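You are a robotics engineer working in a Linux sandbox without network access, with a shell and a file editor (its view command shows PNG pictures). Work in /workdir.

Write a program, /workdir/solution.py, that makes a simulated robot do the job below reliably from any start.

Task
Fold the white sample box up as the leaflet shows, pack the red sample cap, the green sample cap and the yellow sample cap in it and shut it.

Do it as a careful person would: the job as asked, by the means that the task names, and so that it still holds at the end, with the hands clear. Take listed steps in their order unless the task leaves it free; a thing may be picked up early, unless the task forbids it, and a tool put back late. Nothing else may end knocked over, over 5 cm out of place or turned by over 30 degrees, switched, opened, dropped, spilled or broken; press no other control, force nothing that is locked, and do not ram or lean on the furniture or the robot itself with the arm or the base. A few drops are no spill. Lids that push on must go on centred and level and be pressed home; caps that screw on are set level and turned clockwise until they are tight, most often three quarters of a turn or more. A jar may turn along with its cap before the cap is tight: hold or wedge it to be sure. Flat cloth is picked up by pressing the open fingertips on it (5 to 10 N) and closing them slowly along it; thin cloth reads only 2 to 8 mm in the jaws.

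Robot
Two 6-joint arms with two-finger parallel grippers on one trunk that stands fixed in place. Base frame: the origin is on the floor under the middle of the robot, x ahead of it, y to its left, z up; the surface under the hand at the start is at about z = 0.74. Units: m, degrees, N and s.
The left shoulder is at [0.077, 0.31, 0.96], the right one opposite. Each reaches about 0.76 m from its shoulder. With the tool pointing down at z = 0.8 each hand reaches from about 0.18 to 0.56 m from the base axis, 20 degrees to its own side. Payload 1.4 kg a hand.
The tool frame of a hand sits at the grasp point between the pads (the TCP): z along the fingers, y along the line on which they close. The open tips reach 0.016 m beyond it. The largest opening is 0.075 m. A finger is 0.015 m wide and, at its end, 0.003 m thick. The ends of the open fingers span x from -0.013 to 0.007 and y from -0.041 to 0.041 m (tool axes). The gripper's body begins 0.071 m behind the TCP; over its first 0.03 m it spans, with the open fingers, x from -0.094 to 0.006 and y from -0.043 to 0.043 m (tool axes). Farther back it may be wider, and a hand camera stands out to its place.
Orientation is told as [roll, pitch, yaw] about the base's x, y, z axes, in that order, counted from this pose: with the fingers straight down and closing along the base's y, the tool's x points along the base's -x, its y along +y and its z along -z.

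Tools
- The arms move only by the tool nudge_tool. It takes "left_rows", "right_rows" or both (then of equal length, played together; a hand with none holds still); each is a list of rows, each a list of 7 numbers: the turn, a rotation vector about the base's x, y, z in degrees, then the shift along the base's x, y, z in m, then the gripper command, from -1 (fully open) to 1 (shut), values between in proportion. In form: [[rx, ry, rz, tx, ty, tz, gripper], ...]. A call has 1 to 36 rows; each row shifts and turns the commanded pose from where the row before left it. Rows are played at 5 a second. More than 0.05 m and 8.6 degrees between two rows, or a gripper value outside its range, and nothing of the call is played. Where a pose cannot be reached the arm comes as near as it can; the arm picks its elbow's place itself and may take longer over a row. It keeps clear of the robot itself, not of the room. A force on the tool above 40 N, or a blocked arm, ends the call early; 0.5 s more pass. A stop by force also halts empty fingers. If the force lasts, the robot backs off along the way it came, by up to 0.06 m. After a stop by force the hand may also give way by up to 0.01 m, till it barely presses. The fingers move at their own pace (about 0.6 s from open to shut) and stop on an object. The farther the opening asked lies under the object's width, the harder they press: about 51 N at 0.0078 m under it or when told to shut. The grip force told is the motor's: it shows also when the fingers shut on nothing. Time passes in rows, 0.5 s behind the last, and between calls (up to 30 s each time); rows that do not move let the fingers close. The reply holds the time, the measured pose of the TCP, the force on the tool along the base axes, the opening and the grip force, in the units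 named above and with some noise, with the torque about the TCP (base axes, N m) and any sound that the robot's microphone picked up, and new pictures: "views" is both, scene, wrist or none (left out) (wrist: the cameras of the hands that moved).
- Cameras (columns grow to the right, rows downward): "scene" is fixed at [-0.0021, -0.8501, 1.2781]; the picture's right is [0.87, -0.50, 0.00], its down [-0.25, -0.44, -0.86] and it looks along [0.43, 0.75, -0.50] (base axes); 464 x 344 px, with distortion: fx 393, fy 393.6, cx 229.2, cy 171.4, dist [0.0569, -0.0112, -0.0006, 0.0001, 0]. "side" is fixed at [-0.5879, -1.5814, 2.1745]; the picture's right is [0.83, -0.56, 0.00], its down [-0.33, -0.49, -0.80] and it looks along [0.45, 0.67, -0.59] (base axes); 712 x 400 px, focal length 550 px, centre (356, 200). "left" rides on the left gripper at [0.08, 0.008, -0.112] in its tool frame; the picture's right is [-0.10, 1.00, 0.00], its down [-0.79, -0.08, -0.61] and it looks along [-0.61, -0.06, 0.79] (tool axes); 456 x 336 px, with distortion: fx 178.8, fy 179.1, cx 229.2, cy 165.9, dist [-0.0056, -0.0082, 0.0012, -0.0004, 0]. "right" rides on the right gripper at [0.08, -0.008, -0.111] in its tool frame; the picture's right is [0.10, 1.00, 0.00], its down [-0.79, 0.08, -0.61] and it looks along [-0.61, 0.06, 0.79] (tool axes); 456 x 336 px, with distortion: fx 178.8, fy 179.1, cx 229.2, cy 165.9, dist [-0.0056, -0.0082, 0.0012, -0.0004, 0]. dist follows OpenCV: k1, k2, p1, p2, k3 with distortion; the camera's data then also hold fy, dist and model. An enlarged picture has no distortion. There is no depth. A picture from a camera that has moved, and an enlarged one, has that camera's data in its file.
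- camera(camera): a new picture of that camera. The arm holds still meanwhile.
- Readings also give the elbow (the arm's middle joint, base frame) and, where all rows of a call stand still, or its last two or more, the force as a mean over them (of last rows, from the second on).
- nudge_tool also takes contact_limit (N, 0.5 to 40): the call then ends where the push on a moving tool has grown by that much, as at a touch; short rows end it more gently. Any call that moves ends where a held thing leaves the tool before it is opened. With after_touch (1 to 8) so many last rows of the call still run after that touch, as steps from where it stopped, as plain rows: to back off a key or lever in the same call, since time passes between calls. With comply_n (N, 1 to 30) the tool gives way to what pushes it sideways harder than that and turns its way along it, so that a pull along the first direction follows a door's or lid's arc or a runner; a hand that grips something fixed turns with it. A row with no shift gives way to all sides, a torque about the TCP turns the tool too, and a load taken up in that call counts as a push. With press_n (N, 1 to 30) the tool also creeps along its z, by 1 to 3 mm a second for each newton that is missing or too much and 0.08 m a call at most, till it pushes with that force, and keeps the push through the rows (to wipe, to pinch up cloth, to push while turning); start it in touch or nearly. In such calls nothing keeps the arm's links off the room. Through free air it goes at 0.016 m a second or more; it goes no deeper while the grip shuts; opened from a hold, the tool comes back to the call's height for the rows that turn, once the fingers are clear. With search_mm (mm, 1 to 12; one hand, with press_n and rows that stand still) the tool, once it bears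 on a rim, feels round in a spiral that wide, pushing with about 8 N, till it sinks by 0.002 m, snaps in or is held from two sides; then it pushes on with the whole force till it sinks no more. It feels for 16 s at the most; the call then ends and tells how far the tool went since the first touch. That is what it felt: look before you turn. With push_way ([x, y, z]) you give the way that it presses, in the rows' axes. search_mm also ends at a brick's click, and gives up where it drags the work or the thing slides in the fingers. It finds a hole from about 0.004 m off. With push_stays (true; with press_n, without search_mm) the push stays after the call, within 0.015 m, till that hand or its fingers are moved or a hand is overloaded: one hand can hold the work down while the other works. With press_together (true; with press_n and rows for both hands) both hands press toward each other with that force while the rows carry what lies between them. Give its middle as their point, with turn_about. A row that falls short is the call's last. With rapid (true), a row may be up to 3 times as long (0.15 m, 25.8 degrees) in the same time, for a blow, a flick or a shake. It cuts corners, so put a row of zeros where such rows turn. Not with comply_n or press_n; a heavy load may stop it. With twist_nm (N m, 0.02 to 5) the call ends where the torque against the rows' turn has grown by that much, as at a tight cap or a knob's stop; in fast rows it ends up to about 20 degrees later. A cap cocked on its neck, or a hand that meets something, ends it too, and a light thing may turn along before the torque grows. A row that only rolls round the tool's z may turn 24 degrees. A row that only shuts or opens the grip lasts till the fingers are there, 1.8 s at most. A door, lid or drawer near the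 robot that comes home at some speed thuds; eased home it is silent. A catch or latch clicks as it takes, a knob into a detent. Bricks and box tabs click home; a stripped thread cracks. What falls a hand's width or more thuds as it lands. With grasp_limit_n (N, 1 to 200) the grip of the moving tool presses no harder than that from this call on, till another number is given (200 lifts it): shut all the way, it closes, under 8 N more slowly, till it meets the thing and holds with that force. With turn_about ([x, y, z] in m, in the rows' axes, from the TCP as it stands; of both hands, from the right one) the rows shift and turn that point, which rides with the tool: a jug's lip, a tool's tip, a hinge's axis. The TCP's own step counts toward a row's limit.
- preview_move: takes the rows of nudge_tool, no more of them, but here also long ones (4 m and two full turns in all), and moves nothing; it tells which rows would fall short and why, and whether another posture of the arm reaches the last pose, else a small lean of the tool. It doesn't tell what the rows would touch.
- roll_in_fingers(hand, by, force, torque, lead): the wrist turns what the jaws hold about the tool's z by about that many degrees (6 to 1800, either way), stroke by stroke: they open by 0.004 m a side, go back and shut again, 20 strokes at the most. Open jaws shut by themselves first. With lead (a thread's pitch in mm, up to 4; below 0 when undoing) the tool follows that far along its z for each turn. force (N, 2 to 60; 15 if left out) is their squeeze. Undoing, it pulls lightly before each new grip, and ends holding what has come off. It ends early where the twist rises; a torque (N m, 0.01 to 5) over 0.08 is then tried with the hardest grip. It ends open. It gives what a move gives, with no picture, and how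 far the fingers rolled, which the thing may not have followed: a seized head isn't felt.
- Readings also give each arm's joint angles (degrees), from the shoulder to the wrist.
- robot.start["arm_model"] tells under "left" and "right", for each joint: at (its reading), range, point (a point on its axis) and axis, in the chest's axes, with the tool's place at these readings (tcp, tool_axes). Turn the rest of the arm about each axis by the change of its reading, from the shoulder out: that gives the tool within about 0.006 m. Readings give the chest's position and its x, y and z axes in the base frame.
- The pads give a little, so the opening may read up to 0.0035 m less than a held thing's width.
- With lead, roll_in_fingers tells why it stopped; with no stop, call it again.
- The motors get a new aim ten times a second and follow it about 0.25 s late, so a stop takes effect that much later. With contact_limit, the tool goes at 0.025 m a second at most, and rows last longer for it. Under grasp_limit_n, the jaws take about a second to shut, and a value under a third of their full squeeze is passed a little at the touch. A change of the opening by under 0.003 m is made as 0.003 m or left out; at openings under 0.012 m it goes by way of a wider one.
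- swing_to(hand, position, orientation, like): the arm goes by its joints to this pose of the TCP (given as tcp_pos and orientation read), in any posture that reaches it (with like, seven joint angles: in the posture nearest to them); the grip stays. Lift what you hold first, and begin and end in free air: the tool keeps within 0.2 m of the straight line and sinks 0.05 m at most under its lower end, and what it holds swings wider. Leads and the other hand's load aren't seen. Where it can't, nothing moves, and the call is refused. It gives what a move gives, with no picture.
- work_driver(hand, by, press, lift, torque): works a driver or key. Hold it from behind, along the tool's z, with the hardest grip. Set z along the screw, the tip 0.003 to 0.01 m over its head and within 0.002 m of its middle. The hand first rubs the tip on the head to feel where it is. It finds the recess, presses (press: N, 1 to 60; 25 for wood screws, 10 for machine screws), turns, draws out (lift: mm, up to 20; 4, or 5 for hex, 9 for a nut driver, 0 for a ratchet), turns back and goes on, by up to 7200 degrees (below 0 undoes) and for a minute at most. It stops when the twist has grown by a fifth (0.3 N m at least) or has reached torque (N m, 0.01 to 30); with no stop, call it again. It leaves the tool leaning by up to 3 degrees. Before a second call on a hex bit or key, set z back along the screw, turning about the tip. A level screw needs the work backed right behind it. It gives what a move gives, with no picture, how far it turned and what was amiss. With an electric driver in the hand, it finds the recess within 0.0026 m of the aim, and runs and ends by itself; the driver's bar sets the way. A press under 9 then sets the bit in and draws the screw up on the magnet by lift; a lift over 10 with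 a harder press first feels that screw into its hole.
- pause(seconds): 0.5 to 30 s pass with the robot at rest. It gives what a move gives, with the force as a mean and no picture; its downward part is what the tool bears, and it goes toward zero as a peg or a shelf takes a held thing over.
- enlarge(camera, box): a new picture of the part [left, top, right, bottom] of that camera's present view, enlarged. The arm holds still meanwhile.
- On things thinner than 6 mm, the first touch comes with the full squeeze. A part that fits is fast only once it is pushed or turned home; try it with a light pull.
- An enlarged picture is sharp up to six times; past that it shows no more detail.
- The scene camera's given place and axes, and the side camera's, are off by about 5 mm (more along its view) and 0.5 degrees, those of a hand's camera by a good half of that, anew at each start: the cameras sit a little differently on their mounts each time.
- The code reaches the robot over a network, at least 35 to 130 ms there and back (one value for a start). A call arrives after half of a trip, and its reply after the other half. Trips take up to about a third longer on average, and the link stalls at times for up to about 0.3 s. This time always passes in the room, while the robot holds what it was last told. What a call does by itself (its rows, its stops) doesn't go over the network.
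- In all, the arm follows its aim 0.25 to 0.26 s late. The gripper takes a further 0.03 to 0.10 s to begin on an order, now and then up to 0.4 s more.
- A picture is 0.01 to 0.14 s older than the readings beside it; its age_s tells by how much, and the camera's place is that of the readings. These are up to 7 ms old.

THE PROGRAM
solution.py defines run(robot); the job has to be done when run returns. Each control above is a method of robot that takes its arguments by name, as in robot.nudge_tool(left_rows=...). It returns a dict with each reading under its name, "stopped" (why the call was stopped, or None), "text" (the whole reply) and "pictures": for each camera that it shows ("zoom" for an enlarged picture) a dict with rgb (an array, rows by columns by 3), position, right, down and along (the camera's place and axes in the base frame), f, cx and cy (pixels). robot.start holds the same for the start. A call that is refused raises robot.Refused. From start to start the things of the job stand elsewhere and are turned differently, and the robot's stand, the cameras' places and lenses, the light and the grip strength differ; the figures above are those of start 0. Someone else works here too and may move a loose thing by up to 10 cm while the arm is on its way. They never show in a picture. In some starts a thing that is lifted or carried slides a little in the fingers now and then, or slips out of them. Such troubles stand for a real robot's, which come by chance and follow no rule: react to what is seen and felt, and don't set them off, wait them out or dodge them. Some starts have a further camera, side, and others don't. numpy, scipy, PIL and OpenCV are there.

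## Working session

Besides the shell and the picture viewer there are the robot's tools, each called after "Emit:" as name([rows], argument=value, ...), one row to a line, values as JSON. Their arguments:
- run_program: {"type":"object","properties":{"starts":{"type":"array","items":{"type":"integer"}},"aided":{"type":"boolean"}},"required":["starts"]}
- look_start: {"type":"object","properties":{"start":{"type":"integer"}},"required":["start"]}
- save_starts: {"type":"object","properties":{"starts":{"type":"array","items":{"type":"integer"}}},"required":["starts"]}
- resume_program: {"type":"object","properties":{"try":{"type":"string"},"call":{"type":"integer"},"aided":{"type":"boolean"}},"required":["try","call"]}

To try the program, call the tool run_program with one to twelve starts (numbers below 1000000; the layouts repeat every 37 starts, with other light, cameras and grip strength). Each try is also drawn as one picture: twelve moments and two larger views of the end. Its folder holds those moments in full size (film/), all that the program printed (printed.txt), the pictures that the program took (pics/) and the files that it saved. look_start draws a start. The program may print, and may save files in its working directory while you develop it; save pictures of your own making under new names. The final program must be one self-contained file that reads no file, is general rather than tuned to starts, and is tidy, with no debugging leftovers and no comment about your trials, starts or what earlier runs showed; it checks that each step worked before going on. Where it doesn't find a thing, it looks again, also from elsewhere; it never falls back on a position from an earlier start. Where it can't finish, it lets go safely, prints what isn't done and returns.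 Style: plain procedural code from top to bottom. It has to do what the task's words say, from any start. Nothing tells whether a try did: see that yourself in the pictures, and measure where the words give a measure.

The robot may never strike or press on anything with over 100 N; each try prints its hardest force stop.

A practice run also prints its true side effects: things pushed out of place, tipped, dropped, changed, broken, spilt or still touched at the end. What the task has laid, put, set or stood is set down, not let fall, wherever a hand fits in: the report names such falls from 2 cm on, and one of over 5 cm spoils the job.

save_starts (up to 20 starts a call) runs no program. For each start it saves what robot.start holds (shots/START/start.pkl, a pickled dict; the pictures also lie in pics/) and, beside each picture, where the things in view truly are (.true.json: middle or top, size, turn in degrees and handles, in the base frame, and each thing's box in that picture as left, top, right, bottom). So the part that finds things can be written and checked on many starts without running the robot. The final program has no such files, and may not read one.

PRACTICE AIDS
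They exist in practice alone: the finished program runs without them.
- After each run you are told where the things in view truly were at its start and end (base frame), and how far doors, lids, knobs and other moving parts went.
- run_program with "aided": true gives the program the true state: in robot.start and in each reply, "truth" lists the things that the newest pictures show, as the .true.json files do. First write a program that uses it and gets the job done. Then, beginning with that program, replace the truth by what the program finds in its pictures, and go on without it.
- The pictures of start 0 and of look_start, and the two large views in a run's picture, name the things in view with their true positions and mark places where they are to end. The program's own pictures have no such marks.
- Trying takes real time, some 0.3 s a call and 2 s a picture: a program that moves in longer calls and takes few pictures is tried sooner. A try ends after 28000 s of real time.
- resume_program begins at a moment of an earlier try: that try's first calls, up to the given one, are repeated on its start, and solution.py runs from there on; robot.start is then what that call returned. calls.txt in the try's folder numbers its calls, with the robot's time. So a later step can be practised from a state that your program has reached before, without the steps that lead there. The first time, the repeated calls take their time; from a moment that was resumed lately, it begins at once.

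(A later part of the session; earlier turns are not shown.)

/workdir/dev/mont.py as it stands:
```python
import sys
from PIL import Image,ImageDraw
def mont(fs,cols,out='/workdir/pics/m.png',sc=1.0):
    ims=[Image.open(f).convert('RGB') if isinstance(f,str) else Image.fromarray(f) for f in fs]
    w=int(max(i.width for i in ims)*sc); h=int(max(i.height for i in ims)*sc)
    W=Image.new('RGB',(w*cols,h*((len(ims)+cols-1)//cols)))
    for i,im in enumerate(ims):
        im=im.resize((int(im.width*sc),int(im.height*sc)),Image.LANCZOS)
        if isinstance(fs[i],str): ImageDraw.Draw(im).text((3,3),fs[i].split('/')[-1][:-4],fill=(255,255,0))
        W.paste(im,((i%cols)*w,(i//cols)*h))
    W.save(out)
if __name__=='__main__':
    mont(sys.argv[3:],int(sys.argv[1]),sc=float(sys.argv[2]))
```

```bash
cd /workdir; cat runs/075_start2/log.txt | tail -75; cat dev/L.py; cat dev/ov.py; cat dev/sub.py
```

```text
  #153 fold_ear/trace l [ 38. -56.   0.] w0 F[-2. -0. 14.] r [ 75. 133.  27.] w0 F[ 0.  0. -0.]
     lag r [-0.5 -0.1  0.7] aim [ 74. 133.  28.]
  #154 fold_ear/trace l [ 38. -56.   0.] w0 F[-0.  0. 14.] r [ 57. 123.  28.] w0 F[ 1.  1. -2.]
     lag r [-1.6 -0.  -0.4] aim [ 56. 123.  28.]
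  #155 fold_ear/trace l [ 38. -56.   0.] w0 F[-1. -1. 16.] r [ 47. 108.  28.] w0 F[ 1.  1. -0.]
     lag r [-3.1  0.3 -0.5] aim [ 44. 108.  28.]
  #156 fold_ear/trace l [ 38. -56.   0.] w0 F[ 0. -1. 15.] r [42. 85. 28.] w0 F[ 0. -0.  1.]
     lag r [-2.5  2.3 -0.1] aim [40. 88. 28.]
  #157 fold_ear/trace l [ 38. -57.  -0.] w0 F[ 1. -1. 17.] r [49. 68. 28.] w0 F[-1.  1.  0.]
     lag r [-3.1 -0.9  1.8] aim [46. 68. 30.]
  #158 fold_ear/trace l [ 37. -57.  -0.] w0 F[ 0. -0. 16.] r [64. 52. 30.] w0 F[-1.  1.  0.]
     lag r [-4.6 -1.4  1.2] aim [61. 51. 31.]
  #159 fold_ear/trace l [ 37. -57.  -0.] w0 F[ 1. -0. 15.] r [80. 46. 28.] w0 F[-1.  1.  1.]
     lag r [ 3.2 -4.1  0.3] aim [84. 42. 29.]
  #160 fold_ear/trace l [ 38. -56.  -0.] w0 F[ 1. -1. 16.] r [81. 43. 29.] w0 F[-2.  0. -1.]
     lag r [ 3.1 -1.   0. ] aim [84. 42. 29.]
  #161 fold_ear l [ 39. -56.  -0.] w0 F[-0.  0. 15.] r [ 45. 106.  85.] w0 F[-0. -0. -1.]
#162 SEE r fold_ear/look ok 173/0.93 box 403,-176,179 (404,-175,179) rs=82 ls=83 rfe=-36 rbe=90?(94) lfe=-44 lbe=88
  #163 fold_ear/travel r [ 39. 110.  83.] w0 F[0. 0. 0.]
#164 SEE r fold_ear/look ok 154/0.93 box 403,-176,179 (404,-175,179) rs=83 ls=84 rfe=-36 rbe=90(94) lfe=-44 lbe=88
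  #165 fold_ear/settle l [ 38. -56.  -0.] w0 F[-0. -1. 15.] r [ 40. 110.  72.] w0 F[ 1. -1.  0.]
     lag r [ 1.8  2.5 -4.7] aim [ 40. 112.  68.]
  #166 fold_ear l [ 38. -57.   0.] w0 F[ 0. -0. 16.] r [ 41. 112.  27.] w0 F[-1.  0.  0.]
  #167 fold_ear/trace l [ 38. -57.   0.] w0 F[-1. -1. 15.] r [45. 86. 26.] w0 F[-0.  1. -1.]
     lag r [-5.   3.3  1.5] aim [40. 89. 28.]
  #168 fold_ear/trace l [ 37. -57.  -0.] w0 F[ 2. -1. 18.] r [51. 67. 30.] w0 F[-1.  0. -1.]
     lag r [-5.9  1.2  0.2] aim [46. 68. 30.]
  #169 fold_ear/trace l [ 36. -58.   0.] w0 F[ 0. -0. 15.] r [67. 54. 30.] w0 F[-1.  1. -0.]
     lag r [-7.7 -3.4  1.1] aim [61. 52. 31.]
  #170 fold_ear/trace l [ 36. -58.   0.] w0 F[ 0. -1. 15.] r [79. 46. 28.] w0 F[-1.  0. -1.]
     lag r [ 3.8 -4.4  0.5] aim [84. 42. 29.]
  #171 fold_ear/trace l [ 37. -58.   0.] w0 F[ 1. -1. 16.] r [80. 45. 28.] w0 F[-1.  1.  1.]
     lag r [ 3.4 -3.2  0.3] aim [84. 42. 29.]
  #173 fold_ear l [ 39. -57.  -0.] w0 F[ 0. -0. 14.] r [ 45. 106.  85.] w0 F[-1.  0. -0.]
#174 SEE r fold_ear/look ok 174/0.94 box 403,-176,179 (404,-175,179) rs=82 ls=83 rfe=-36 rbe=90?(102) lfe=-44 lbe=88
  #175 fold_ear/travel r [ 39. 110.  83.] w0 F[-0. -0.  0.]
#176 SEE r fold_ear/look ok 155/0.94 box 403,-176,179 (404,-175,179) rs=83 ls=83 rfe=-36 rbe=90?(102) lfe=-44 lbe=88
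  #177 fold_ear/settle l [ 38. -57.  -0.] w0 F[ 0.  1. 16.] r [ 40. 110.  73.] w0 F[-1. -1.  1.]
     lag r [ 1.3  2.6 -5.9] aim [ 40. 112.  68.]
  #178 fold_ear l [ 38. -57.  -0.] w0 F[ 0. -1. 16.] r [ 39. 113.  26.] w0 F[ 1. -1.  0.]
  #179 fold_ear/trace l [ 38. -57.  -0.] w0 F[-0. -1. 17.] r [46. 84. 26.] w0 F[-0.  0. -1.]
     lag r [-5.6  4.8  1.4] aim [40. 89. 28.]
  #180 fold_ear/trace l [ 37. -58.  -0.] w0 F[ 0. -1. 18.] r [53. 67. 29.] w0 F[ 0.  1. -1.]
     lag r [-8.   1.3  1.1] aim [46. 68. 30.]
  #181 fold_ear/trace l [ 37. -58.  -0.] w0 F[ 1. -1. 18.] r [66. 54. 29.] w0 F[-1.  0.  0.]
     lag r [-6.5 -3.3  1.7] aim [61. 52. 31.]
  #182 fold_ear/trace l [ 36. -59.  -0.] w0 F[ 1.  0. 17.] r [80. 48. 28.] w0 F[-2.  0.  0.]
     lag r [ 2.6 -6.2  0.7] aim [84. 42. 29.]
  #183 fold_ear/trace l [ 38. -58.  -0.] w0 F[ 2. -0. 18.] r [81. 45. 28.] w0 F[-1.  1. -1.]
     lag r [ 3.  -2.3  0.2] aim [84. 42. 29.]
  #185 fold_ear l [ 39. -57.   0.] w0 F[ 1. -0. 15.] r [ 45. 105.  85.] w0 F[-0.  1. -0.]
#186 SEE r fold_ear/look ok 167/0.93 box 403,-176,179 (404,-175,179) rs=83 ls=83 rfe=-36 rbe=90?(104) lfe=-44 lbe=88
  #187 fold_ear/travel r [ 39. 109.  82.] w0 F[ 1. -0.  0.]
#188 SEE r fold_ear/look ok 153/0.93 box 403,-176,179 (404,-175,179) rs=83 ls=84 rfe=-36 rbe=90?(104) lfe=-44 lbe=88
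  #189 fold_ear/settle l [ 38. -57.   0.] w0 F[ 1. -0. 16.] r [ 38. 109.  72.] w0 F[ 1. -1.  1.]
     lag r [ 2.7  3.  -4.3] aim [ 40. 112.  68.]
  #190 fold_ear l [ 38. -57.  -0.] w0 F[-0. -0. 15.] r [ 39. 112.  28.] w0 F[1. 0. 0.]
  #191 fold_ear/trace l [ 37. -58.  -0.] w0 F[ 0. -1. 18.] r [46. 83. 29.] w0 F[ 0. -1.  0.]
     lag r [-6.1  5.3 -0.8] aim [40. 89. 28.]
  #192 fold_ear/trace l [ 36. -58.  -0.] w0 F[ 1. -1. 17.] r [54. 66. 29.] w0 F[-0.  0. -0.]
     lag r [-8.6  2.3  1.1] aim [46. 68. 30.]
  #193 fold_ear/trace l [ 36. -59.  -0.] w0 F[ 1. -2. 18.] r [68. 54. 30.] w0 F[-0.  0. -1.]
     lag r [-8.4 -3.8  1.1] aim [61. 52. 31.]
  #194 fold_ear/trace l [ 37. -59.  -0.] w0 F[ 2.  0. 17.] r [80. 48. 27.] w0 F[-1.  1.  0.]
     lag r [ 3.5 -6.8  1.3] aim [84. 42. 29.]
  #195 fold_ear/trace l [ 37. -58.  -0.] w0 F[ 1.  1. 17.] r [80. 45. 28.] w0 F[-1.  1.  0.]
     lag r [ 3.5 -2.9  1. ] aim [84. 42. 29.]
  #197 fold_ear l [ 39. -57.   0.] w0 F[ 0. -1. 16.] r [ 44. 105.  85.] w0 F[-1.  1. -0.]
#198 SEE r fold_ear/look ok 159/0.91 box 403,-176,179 (404,-175,179) rs=83 ls=84 rfe=-36 rbe=90?(104) lfe=-44 lbe=88
6@146 a back ear is in x4: box 403,-176,179 (404,-175,179) rs=83 ls=84 rfe=-36 rbe=90?(104) lfe=-44 lbe=88
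  #199 back_off l [ 35. -54.   6.] w0 F[-1.  1. -1.]
  #200 back_off l [ 37. -55. 102.] w0 F[-0.  2.  0.]
  #201 back_off r [ 44. 103.  87.] w0 F[ 1.  1. -0.]
  #202 back_off r [ 43. 103. 100.] w0 F[ 0.  0. -1.]
calls 202 clock 332.6
"""offline access to the program and to a run's records"""
import sys,glob,pickle,types,os
os.chdir('/workdir')
exec(''.join(open(f).read() for f in sorted(glob.glob('/workdir/src/*.py'))))
np.set_printoptions(suppress=True,linewidth=220)
def rundir(r): return sorted(glob.glob('/workdir/runs/%s*'%r))[0]
def load(r,what): return pickle.load(open(rundir(r)+'/%s.pkl'%what,'rb'))
def restore(blob,reading=None):
    S.__dict__.update(pickle.loads(blob)); S.holding={h:a and Aim(*a) for h,a in S.holding.items()}
    if reading: S.reading=reading
def _chain(a,b,r,n): return [(*(np.array(a,float)+(np.array(b,float)-a)*t),r) for t in np.linspace(0,1,n)]
_BODY=np.array([(x,y,-75,13) for x in(-84,-58,-32,-6) for y in(-31,0,31)]+_chain((-44,0,-112),(-44,0,-175),29,4)+_chain((0,0,-150),(60,0,-131),9,4)+[(90,0,-121,19)],float)
_FINGER=np.array([(0,1.6,13,3),(0,2,4,4),(-10,2,4,4),(1,3,-9,5),(-22,3,-9,5),(1,6,-24,6),(-18,6,-24,6),(-36,6,-24,6),(-4,13,-50,11),(-30,13,-50,11),(-52,13,-48,11),(-72,13,-56,10),(-88,13,-60,8)],float)
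def spheres(h,q,w):
    T,pts,axs=forward(h,q)
    F=_FINGER+[0,w/2,0,0]; H=np.vstack([F,F*[1,-1,1,1],_BODY]); H=np.c_[apply(T,H[:,:3]),H[:,3]]
    out=(pts[4]-pts[5])@axs[4]; o=axs[4]*np.sign(out); c=pts[4]-o*abs(out)
    wrist=[(*(c+o*40),36),(*(c+o*66),36),(*c,30),(*pts[3],36),(*((pts[3]+c+o*70)/2),28)]
    A=np.vstack([H,wrist,_chain(pts[2],pts[3],33,8)[:-1],_chain(pts[1],pts[2],36,8)])
    return A,['finger']*26+['rail']*12+['motor']*4+['cam']*5+['wrist']*5+['fore']*7+['upper']*8
def arm_gap(ql,wl,qr,wr):
    A,na=spheres('left',ql,wl); B,nb=spheres('right',qr,wr)
    G=norm(A[:,None,:3]-B[None,:,:3],axis=2)-A[:,None,3]-B[None,:,3]; i,j=np.unravel_index(G.argmin(),G.shape)
    return '%4.0f %s/%s'%(G.min(),na[i],nb[j])
"""ov.py RUN n...: the views of these calls with the outline that the program expected after its fit (green hit, red miss)"""
exec(open('/workdir/dev/L.py').read())
from mont import mont
def rgb_of(p): return p if 'rgb' in p else dict(p,rgb=cv2.imdecode(p['png'],1))
def prepare(v):
    restore(v['S'],v['reading']); S.mounts_seen={h:[0]*9 for h in HANDS}; return make_view(v['h'],rgb_of(v['picture']))
def drawn(view,v,sc=2):
    im=cv2.resize(rgb_of(v['picture'])['rgb'],None,fx=sc,fy=sc,interpolation=cv2.INTER_CUBIC)
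    o=outline(view,inv(box_frame())@camera_pose(view),S.angle); r,clear=find_edges(view,o,np.full(len(o.P),1.3))
    for u,ok in zip(o.U,(clear>0.15)&(np.abs(r)<2.2*o.noise)): cv2.circle(im,tuple(((u+.5)*sc-.5).round().astype(int).tolist()),1,(0,255,0) if ok else (255,0,0),-1)
    cv2.putText(im,str(v['n']),(5,22),0,.7,(255,255,0),2); return im
if __name__=='__main__':
    V=load(sys.argv[1],'views'); out=[]
    for n in sys.argv[2:]:
        v=[v for v in V if v['n']==int(n)][0]; view=prepare(v); may_have_moved(3,1); print(n,absorb(view),list(S.unknown)); out.append(drawn(view,v))
    mont(out,2 if len(out)>1 else 1,sc=1 if len(out)<2 else 0.8)
def sub(f,*pairs):
    s=open('/workdir/src/'+f).read()
    for a,b in zip(pairs[::2],pairs[1::2]):
        assert a in s,(f,a); s=s.replace(a,b)
    open('/workdir/src/'+f,'w').write(s)
```

```bash
cd /workdir; cat dev/dry.py; cat dev/lay.py; python3 dev/lay.py | head -45
```

```text
"""dry.py [edge ...] [only=regex]: gaps and joint margins of every op, without the simulator"""
exec(open('/workdir/dev/L.py').read())
import traceback,re,collections
WANT={}; REC=collections.OrderedDict(); NOW={}; WIDTH={}
_command=command
def command(h,a):
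    T,w=_command(h,a); WANT[T.tobytes()]=wanted_pose(a); return T,w
def stack(): return '/'.join(f.name for f in traceback.extract_stack()[1:] if f.name in globals() and f.name not in('stack','play','move','settle','trace','achieve','do_job','note'))
def read_pose(h): return NOW[h]
def read_joints(h): return inverse(h,NOW[h])[0]
def opening(h):
    s=stack(); w=S.sent[h][1]
    return w if w>0 else 62 if 'crease' in s and not S.holding[h] else 9 if 'carry' in s else 57 if 'move_cap' in s else 3 if 'lift_lid' in s else 0
def slab(A): return (norm(np.maximum(np.maximum([-999,-420,790]-A[:,:3],A[:,:3]-[150,420,860]),0),axis=1)-A[:,3]).min()
def note(key,v,txt=''):
    d=REC.setdefault((TAG[0],stack()),{})
    if key not in d or v<d[key][0]: d[key]=(v,txt)
def play(goals,step=20,turn=8,wait=0,**o):
    C={h:steps_to(h,G,30,12) for h,G in goals.items()}; sent=dict(S.sent); Wp={}
    for h,G in goals.items():
        out=[]; last=NOW[h]; lc=sent[h][0]
        for T,w in G:
            S.sent[h]=lc,w; n=len(steps_to(h,[(T,w)],30,12)); Wn=WANT.get(T.tobytes(),T); out+=[part_way(last,Wn,i/n) for i in range(1,n+1)]; last=Wn; lc=T
        Wp[h]=out
    S.sent=sent
    for i in range(max(map(len,C.values()))):
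        for h in C: j=min(i,len(C[h])-1); S.sent[h]=C[h][j]; NOW[h]=Wp[h][j]
        if not re.search(ONLY,TAG[0]): continue
        Q={}
        for kind,T in(('c',{h:S.sent[h][0] for h in HANDS}),('m',NOW)):
            q={h:inverse(h,T[h]) for h in HANDS}; w={h:max(S.sent[h][1],0) for h in HANDS}
            g=arm_gap(q['left'][0],w['left'],q['right'][0],w['right']).split(); note('gap'+kind,float(g[0]),g[1])
            for h in C:
                m=np.abs(q[h][0][:,None]-S.arm[h].range).min(1); m[2]-=15
                note('lim'+kind,m.min()-q[h][1],'%s%d'%(h[0],m.argmin())); A=spheres(h,q[h][0],w[h])[0]; note('slab'+kind,slab(A[:52]))
                U=A[-8:]; H=A[:52]; note('own',(norm(H[:,None,:3]-U[None,:,:3],axis=2)-H[:,None,3]-U[None,:,3]).min())
                if kind=='c': note('off',150-norm((S.sent[h][0]-NOW[h])[:3,3]))
def call(name,**k): return {}
def look(h): S.unknown.clear()
def take_view(h): pass
def see_caps(v): return COLOURS
def take_stock(h): return False
TAG=['']; A=[a for a in sys.argv[1:] if '=' not in a]; ONLY=dict(a.split('=') for a in sys.argv[1:] if '=' in a).get('only','')
def achieve(what,done,action,*a,tries=0):
    TAG[0]='%s%s'%(action.__name__,a)
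    if action.__name__!='<lambda>' or not done(): action(*a,0)
    S.unknown.clear()
    if action.__name__=='roll_front': S.angle.update(front=90,top=81,inner=98)
def clear_caps(): pass
for edge in [int(a) for a in A] or [190,290,340]:
    z=pickle.load(open('shots/2/start.pkl','rb')); NOW.update({h:np.eye(4) for h in HANDS}); begin(types.SimpleNamespace(start=z)); REC.clear()
    for h,y in(('left',330),('right',-330)): NOW[h]=frame(POINTING_DOWN,(270,y,960)); S.sent[h]=NOW[h],75
    def survey():
        S.edge,S.right_end=edge-8,-600; S.bare=GRID[...,0]>edge; choose_spots(int(os.environ.get('YT',300))); S.estimate[:3]=S.tray_spot+[float(v) for v in os.environ.get('D','0,0,0').split(',')]
        S.caps=dict(zip(COLOURS,np.array([(300.,200),(450,130),(560,150)])))
    do_job(); print('edge',edge,S.tray_spot,S.lid_spot)
    for (t,s),d in REC.items():
        bad=['%s=%.0f %s'%(k,*v) for k,v in d.items() if v[0]<dict(gapc=20,gapm=15,limc=5,limm=5,slabc=25,slabm=20,own=12,off=25)[k]]
        if bad: print('  ',t,s.split('/',1)[-1],' '.join(bad))
import json,glob,numpy as np
def layout(s):
    T={}
    for f in glob.glob('/workdir/shots/%d/pics/*.true.json'%s):
        d=json.load(open(f)); d=d if isinstance(d,list) else d.get('things',d)
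        for t in d: T[t['name']]=t
    return T
if __name__=='__main__':
    L=[]
    for s in range(37):
        T=layout(s); c=lambda n:np.array(T[n].get('centre',T[n].get('top')))*1000 if n in T else np.full(3,np.nan)
        b=c('white sample box'); j=c('purple paste jar'); lf=c('box leaflet')
        L.append((j[0]-45,s,'%2d xe %3.0f jar y %3.0f teal %4.0f,%3.0f box %3.0f,%4.0f,%3.0f,%3.0f leaf %3.0f,%4.0f,%4.0f caps %s'%(s,j[0]-45,j[1],*c('teal box')[:2],b[0],b[1],b[2],T['white sample box']['yaw']%360,lf[0],lf[1],T.get('box leaflet',{}).get('yaw',np.nan),' '.join('%3.0f,%3.0f'%tuple(c(k+' sample cap')[:2]) for k in('red','green','yellow')))))
    for l in sorted(L,key=lambda l:(np.nan_to_num(l[0]),l[1])): print(l[2])
    print(layout(0)['teal box'],layout(2).get('box leaflet'),layout(0)['red sample cap'])
21 xe nan jar y nan teal  nan,nan box 387,-109,741,157 leaf nan, nan, nan caps 366,214 536,247 267,183
34 xe nan jar y nan teal  nan,nan box 333,-141,741,148 leaf nan, nan, nan caps 284,113 428,134 525,158
 2 xe 190 jar y 345 teal  420,430 box 409,-180,741,172 leaf nan, nan, nan caps 278,177 496,147 381,129
 3 xe 190 jar y 245 teal  420,330 box 489,-146,741,171 leaf nan, nan, nan caps 236,162 401,129 273,-37
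13 xe 190 jar y 345 teal  nan,nan box 402, -93,741,143 leaf nan, nan, nan caps 258,242 485,190 389,146
29 xe 190 jar y 295 teal  420,380 box 423,-169,741,165 leaf nan, nan, nan caps 275, 55 334,193 473,215
10 xe 240 jar y 245 teal  nan,nan box 423,-248,741,152 leaf nan, nan, nan caps 329, 58 379,154 273,165
12 xe 240 jar y 245 teal  nan,nan box 426,-192,741,223 leaf nan, nan, nan caps 420, 98 300,155 579, 24
14 xe 240 jar y 195 teal  470,280 box 401,-302,741,148 leaf nan, nan, nan caps 294, 35 428, 95 552, 28
17 xe 240 jar y 345 teal  nan,nan box 388,-146,741,220 leaf nan, nan, nan caps 334,160 474,127 603,252
22 xe 240 jar y 395 teal  nan,nan box 482, -58,741,166 leaf nan, nan, nan caps 333,226 448,228 553,286
32 xe 240 jar y 345 teal  nan,nan box 466,-157,741,158 leaf nan, nan, nan caps 562,135 410,253 426,158
35 xe 240 jar y 395 teal  nan,nan box 414,-102,741,145 leaf nan, nan, nan caps 363,186 370,312 470,255
36 xe 240 jar y 245 teal  nan,nan box 478,-236,741,358 leaf nan, nan, nan caps 297, 85 612,143 439,152
 0 xe 290 jar y 295 teal  nan,nan box 533,-187,741,173 leaf nan, nan, nan caps 353,183 356,  6 591,193
 1 xe 290 jar y 295 teal  nan,nan box 505,-209,741,160 leaf nan, nan, nan caps 322,-41 330,138 649,199
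 5 xe 290 jar y 245 teal  520,330 box 454,-226,741,193 leaf nan, nan, nan caps 333, 23 535,130 464, 35
 6 xe 290 jar y 395 teal  520,480 box 514,  64,741,163 leaf nan, nan, nan caps 373,306 319,205 622,302
 7 xe 290 jar y 295 teal  nan,nan box 467,-203,741,168 leaf nan, nan, nan caps 470,183 382,127 646,131
 8 xe 290 jar y 245 teal  520,330 box 467,-224,741,171 leaf nan, nan, nan caps 521, 21 680, 39 361,164
15 xe 290 jar y 245 teal  nan,nan box 492,-201,741,164 leaf nan, nan, nan caps 361, 20 482, 72 343,161
18 xe 290 jar y 395 teal  nan,nan box 415, -91,741,166 leaf nan, nan, nan caps 341,253 492,227 651,242
19 xe 290 jar y 295 teal  nan,nan box 452,-128,741,153 leaf nan, nan, nan caps 640,115 501,206 533,103
20 xe 290 jar y 295 teal  nan,nan box 460,-249,741,219 leaf nan, nan, nan caps 368, 49 586,139 554, 35
24 xe 290 jar y 345 teal  nan,nan box 524,-148,741,176 leaf nan, nan, nan caps 371,122 516,146 677, 97
26 xe 290 jar y 295 teal  520,380 box 449,-278,741,201 leaf nan, nan, nan caps 521,199 481, 20 613,172
28 xe 290 jar y 195 teal  nan,nan box 467,-303,741,186 leaf nan, nan, nan caps 346, 13 433,  3 419,108
33 xe 290 jar y 245 teal  nan,nan box 501,-213,741,156 leaf nan, nan, nan caps 474, 54 395,148 655, 39
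 4 xe 340 jar y 395 teal  nan,nan box 506,-145,741,178 leaf nan, nan, nan caps 403,203 742,218 594,281
 9 xe 340 jar y 345 teal  nan,nan box 493,-125,741,214 leaf nan, nan, nan caps 397,161 533,175 643,245
11 xe 340 jar y 345 teal  570,430 box 484,-158,741,203 leaf nan, nan, nan caps 483,157 437,251 593,143
16 xe 340 jar y 295 teal  570,380 box 478,-183,741,148 leaf nan, nan, nan caps 429,175 590,108 749,170
23 xe 340 jar y 295 teal  nan,nan box 497,-176,741,153 leaf nan, nan, nan caps 403,202 451,106 601, 68
25 xe 340 jar y 345 teal  nan,nan box 494,-191,741,182 leaf nan, nan, nan caps 388,130 632, 87 674,183
27 xe 340 jar y 245 teal  nan,nan box 545,-194,741,133 leaf nan, nan, nan caps 453, 35 491,138 618, 61
30 xe 340 jar y 345 teal  nan,nan box 482,-157,741,159 leaf nan, nan, nan caps 473,244 411,124 624,192
31 xe 340 jar y 345 teal  nan,nan box 502,-161,741,212 leaf nan, nan, nan caps 453,248 516,120 652,169Traceback (most recent call last):
  File "/workdir/dev/lay.py", line 15, in <module>
    print(layout(0)['teal box'],layout(2).get('box leaflet'),layout(0)['red sample cap'])
          ~~~~~~~~~^^^^^^^^^^^^
KeyError: 'teal box'
```

View /workdir/runs/075_start2/film.png

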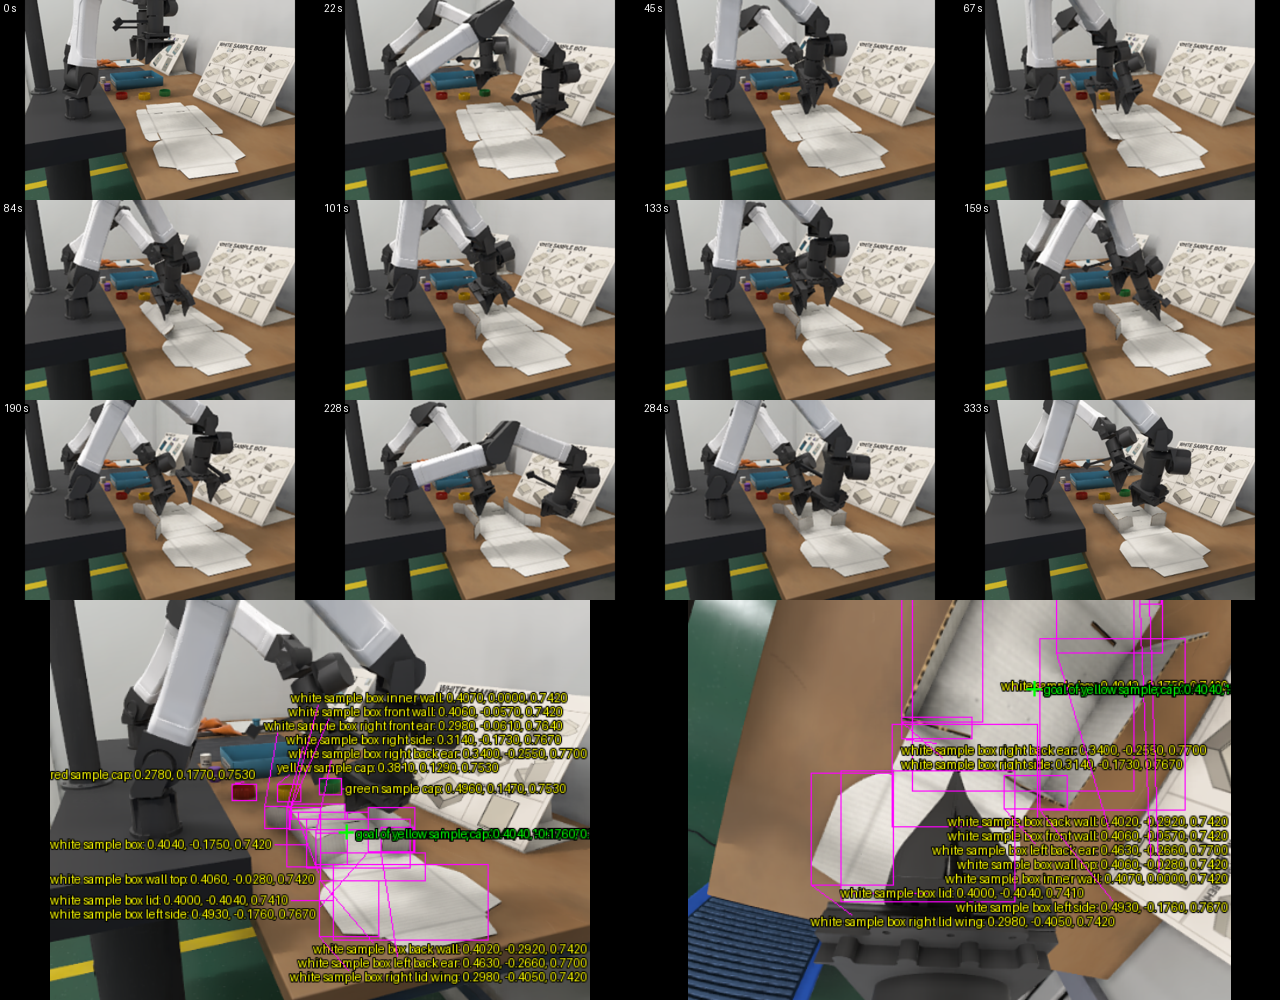

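```bash
cd /workdir; grep -n "#5[0-9] \|#6[0-9] \|#7[0-2] \|lag" runs/075_start2/log.txt | sed -n 1,70p | cut -c1-170; python3 dev/ov.py 075 59 162 174 186
```

```text
33:     lag l [ 7.4 -1.5 -0.5] aim [  20. -180.    3.]
34:     lag r [-4.4 -4.3  0.2] aim [-120.  120.    3.]
52:     lag r [ 0.1  1.8 -1.1] aim [69. 50. 13.]
54:     lag r [-0.   0.8  0.3] aim [69. 50. 13.]
66:     lag r [-0.7 -0.2  0.2] aim [144.  50.   4.]
70:     lag r [-1.  -2.4  0.1] aim [101.  50.  38.]
71:  #50 fold_side/push_over/trace l [  6. -57.  -0.] w0 F[-2. -1. 14.] r [47. 51. 47.] w75 F[ 4.  1. -2.]
72:     lag r [ 4.7 -1.2  1. ] aim [89. 50. 45.]
73:  #51 fold_side/push_over/trace l [  6. -57.  -0.] w0 F[-3. -0. 14.] r [40. 51. 47.] w75 F[3. 1. 1.]
74:     lag r [ 1.  -0.8  0. ] aim [78. 50. 44.]
75:  #52 fold_side/push_over/trace l [  6. -57.  -0.] w0 F[-3.  1. 12.] r [30. 50. 45.] w75 F[4. 0. 2.]
76:     lag r [ 0.4 -0.4 -1.8] aim [68. 50. 40.]
77:  #53 fold_side/push_over/trace l [  5. -57.  -0.] w0 F[-3. -2. 16.] r [19. 50. 39.] w75 F[5. 1. 4.]
78:     lag r [ 3.1  0.3 -0.9] aim [59. 50. 35.]
79:  #54 fold_side/push_over l [  5. -57.  -1.] w0 F[-1. -0. 17.] r [14. 50. 33.] w75 F[ 3. -0.  9.]
80:  #55 fold_side/push_over l [  6. -56.  -0.] w0 F[-1. -0. 15.] r [12. 51. 30.] w75 F[ 2.  0. 17.]
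81:  #56 fold_side/push_over l [  6. -56.  -1.] w0 F[-3. -1. 15.] r [ 9. 51. 26.] w75 F[ 3.  1. 23.]
82:  #58 fold_side/push_over l [  5. -57.  -1.] w0 F[-0. -0. 17.] r [71. 49. 86.] w75 F[-1.  1. -0.]
83:#59 SEE r fold_side/look ok 108/0.90 box 405,-172,179 (407,-172,180) rs=90?(87) rfe=-39? rbe=-39?
84:  #60 fold_side/push_over/travel r [63. 47. 78.] w75 F[ 1. -0.  1.]
85:#61 SEE r fold_side/push_over/look ok 163/0.92 box 407,-174,180 (407,-172,180) rs=87 rfe=-38 rbe=-36
86:  #62 fold_side/push_over l [  7. -58.  -1.] w0 F[ 0. -2. 17.] r [62. 47. 67.] w75 F[ 0. -0. -0.]
87:  #63 fold_side/push_over/settle l [  7. -58.  -1.] w0 F[ 1. -1. 17.] r [60. 48. 45.] w75 F[-1. -1. -0.]
88:     lag r [-0.4  1.6 -0.2] aim [97. 50. 42.]
89:  #64 fold_side/push_over/settle l [  7. -58.  -1.] w0 F[-0. -1. 17.] r [60. 50. 44.] w75 F[-0. -1.  1.]
90:     lag r [ 0.2 -0.2  0.7] aim [97. 50. 42.]
91:  #65 fold_side/push_over l [  9. -56.   0.] w0 F[-3. -2. 15.] r [ 9. 46. 58.] w75 F[-0. -1. -1.]
92:  #66 fold_side/push_over/trace l [  7. -58.  -0.] w0 F[-3. -2. 14.] r [10. 46. 60.] w75 F[-1. -1. -0.]
93:     lag r [41.9  3.1 -6.2] aim [89. 50. 45.]
94:  #67 recover/back_off l [  3. -57.   5.] w0 F[ 1. -1.  0.]
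95:  #68 recover/back_off l [  5. -58.  96.] w0 F[-0. -1.  0.]
96:  #69 recover/back_off r [10. 45. 60.] w75 F[-0. -1.  1.]
97:  #70 recover/back_off r [12. 46. 96.] w75 F[-0.  0.  0.]
98:  #71 recover/overlook/travel l [ 135. -502.  205.] w75 F[ 1. -1.  0.]
102:#72 SEE l recover/find_box ok 175/0.94 box 406,-172,180 (407,-172,180) rs=87 rfe=-38 rbe=-36
119:     lag r [-1.   1.7 -0.7] aim [-69.  50.  13.]
121:     lag r [-1.1  1.1  0.5] aim [-69.  50.  13.]
151:     lag r [ 3.4 -1.8 -6.4] aim [-145.   50.    4.]
153:     lag r [-1.  -0.3  1.2] aim [-145.   50.    4.]
157:     lag r [ 3.1 -3.4  3.4] aim [-101.   50.   39.]
159:     lag r [-5.5 -3.   1.9] aim [-89.  50.  45.]
161:     lag r [-0.6 -2.8  1.1] aim [-78.  50.  44.]
163:     lag r [ 0.2 -2.5 -0.5] aim [-68.  50.  40.]
165:     lag r [-5.6 -2.4  2.1] aim [-59.  50.  35.]
176:     lag r [ 1.1  0.8 -4.6] aim [-157.   84.   67.]
179:     lag r [-2.5  0.2  3.2] aim [-134.  111.   28.]
181:     lag r [-1.8  0.9  2.6] aim [-103.  132.   28.]
183:     lag r [-0.   1.5  0.7] aim [-79. 134.  28.]
185:     lag r [ 7.4 -1.1 -0.9] aim [-60. 127.  28.]
187:     lag r [ 1.9 -1.1 -3.5] aim [-45. 110.  28.]
189:     lag r [-0.8  1.8  0.7] aim [-40.  90.  28.]
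191:     lag r [ 0.6  1.1 -0.2] aim [-46.  68.  30.]
193:     lag r [ 4.  -1.8 -2.8] aim [-64.  50.  31.]
195:     lag r [ 3.8 -5.1 -0.3] aim [-68.  43.  32.]
197:     lag r [ 2.1 -2.7  0.1] aim [-68.  43.  32.]
205:     lag r [ 0.8  0.7 -4.1] aim [175.  78.  67.]
208:     lag r [ 4.  -0.6  1.1] aim [156. 104.  27.]
210:     lag r [0.7 0.6 0.6] aim [120. 133.  28.]
212:     lag r [-0.5 -0.1  0.7] aim [ 74. 133.  28.]
214:     lag r [-1.6 -0.  -0.4] aim [ 56. 123.  28.]
216:     lag r [-3.1  0.3 -0.5] aim [ 44. 108.  28.]
218:     lag r [-2.5  2.3 -0.1] aim [40. 88. 28.]
220:     lag r [-3.1 -0.9  1.8] aim [46. 68. 30.]
222:     lag r [-4.6 -1.4  1.2] aim [61. 51. 31.]
224:     lag r [ 3.2 -4.1  0.3] aim [84. 42. 29.]
226:     lag r [ 3.1 -1.   0. ] aim [84. 42. 29.]
232:     lag r [ 1.8  2.5 -4.7] aim [ 40. 112.  68.]
235:     lag r [-5.   3.3  1.5] aim [40. 89. 28.]
237:     lag r [-5.9  1.2  0.2] aim [46. 68. 30.]
239:     lag r [-7.7 -3.4  1.1] aim [61. 52. 31.]
59 True []
162 True []
174 True []
186 True []
```

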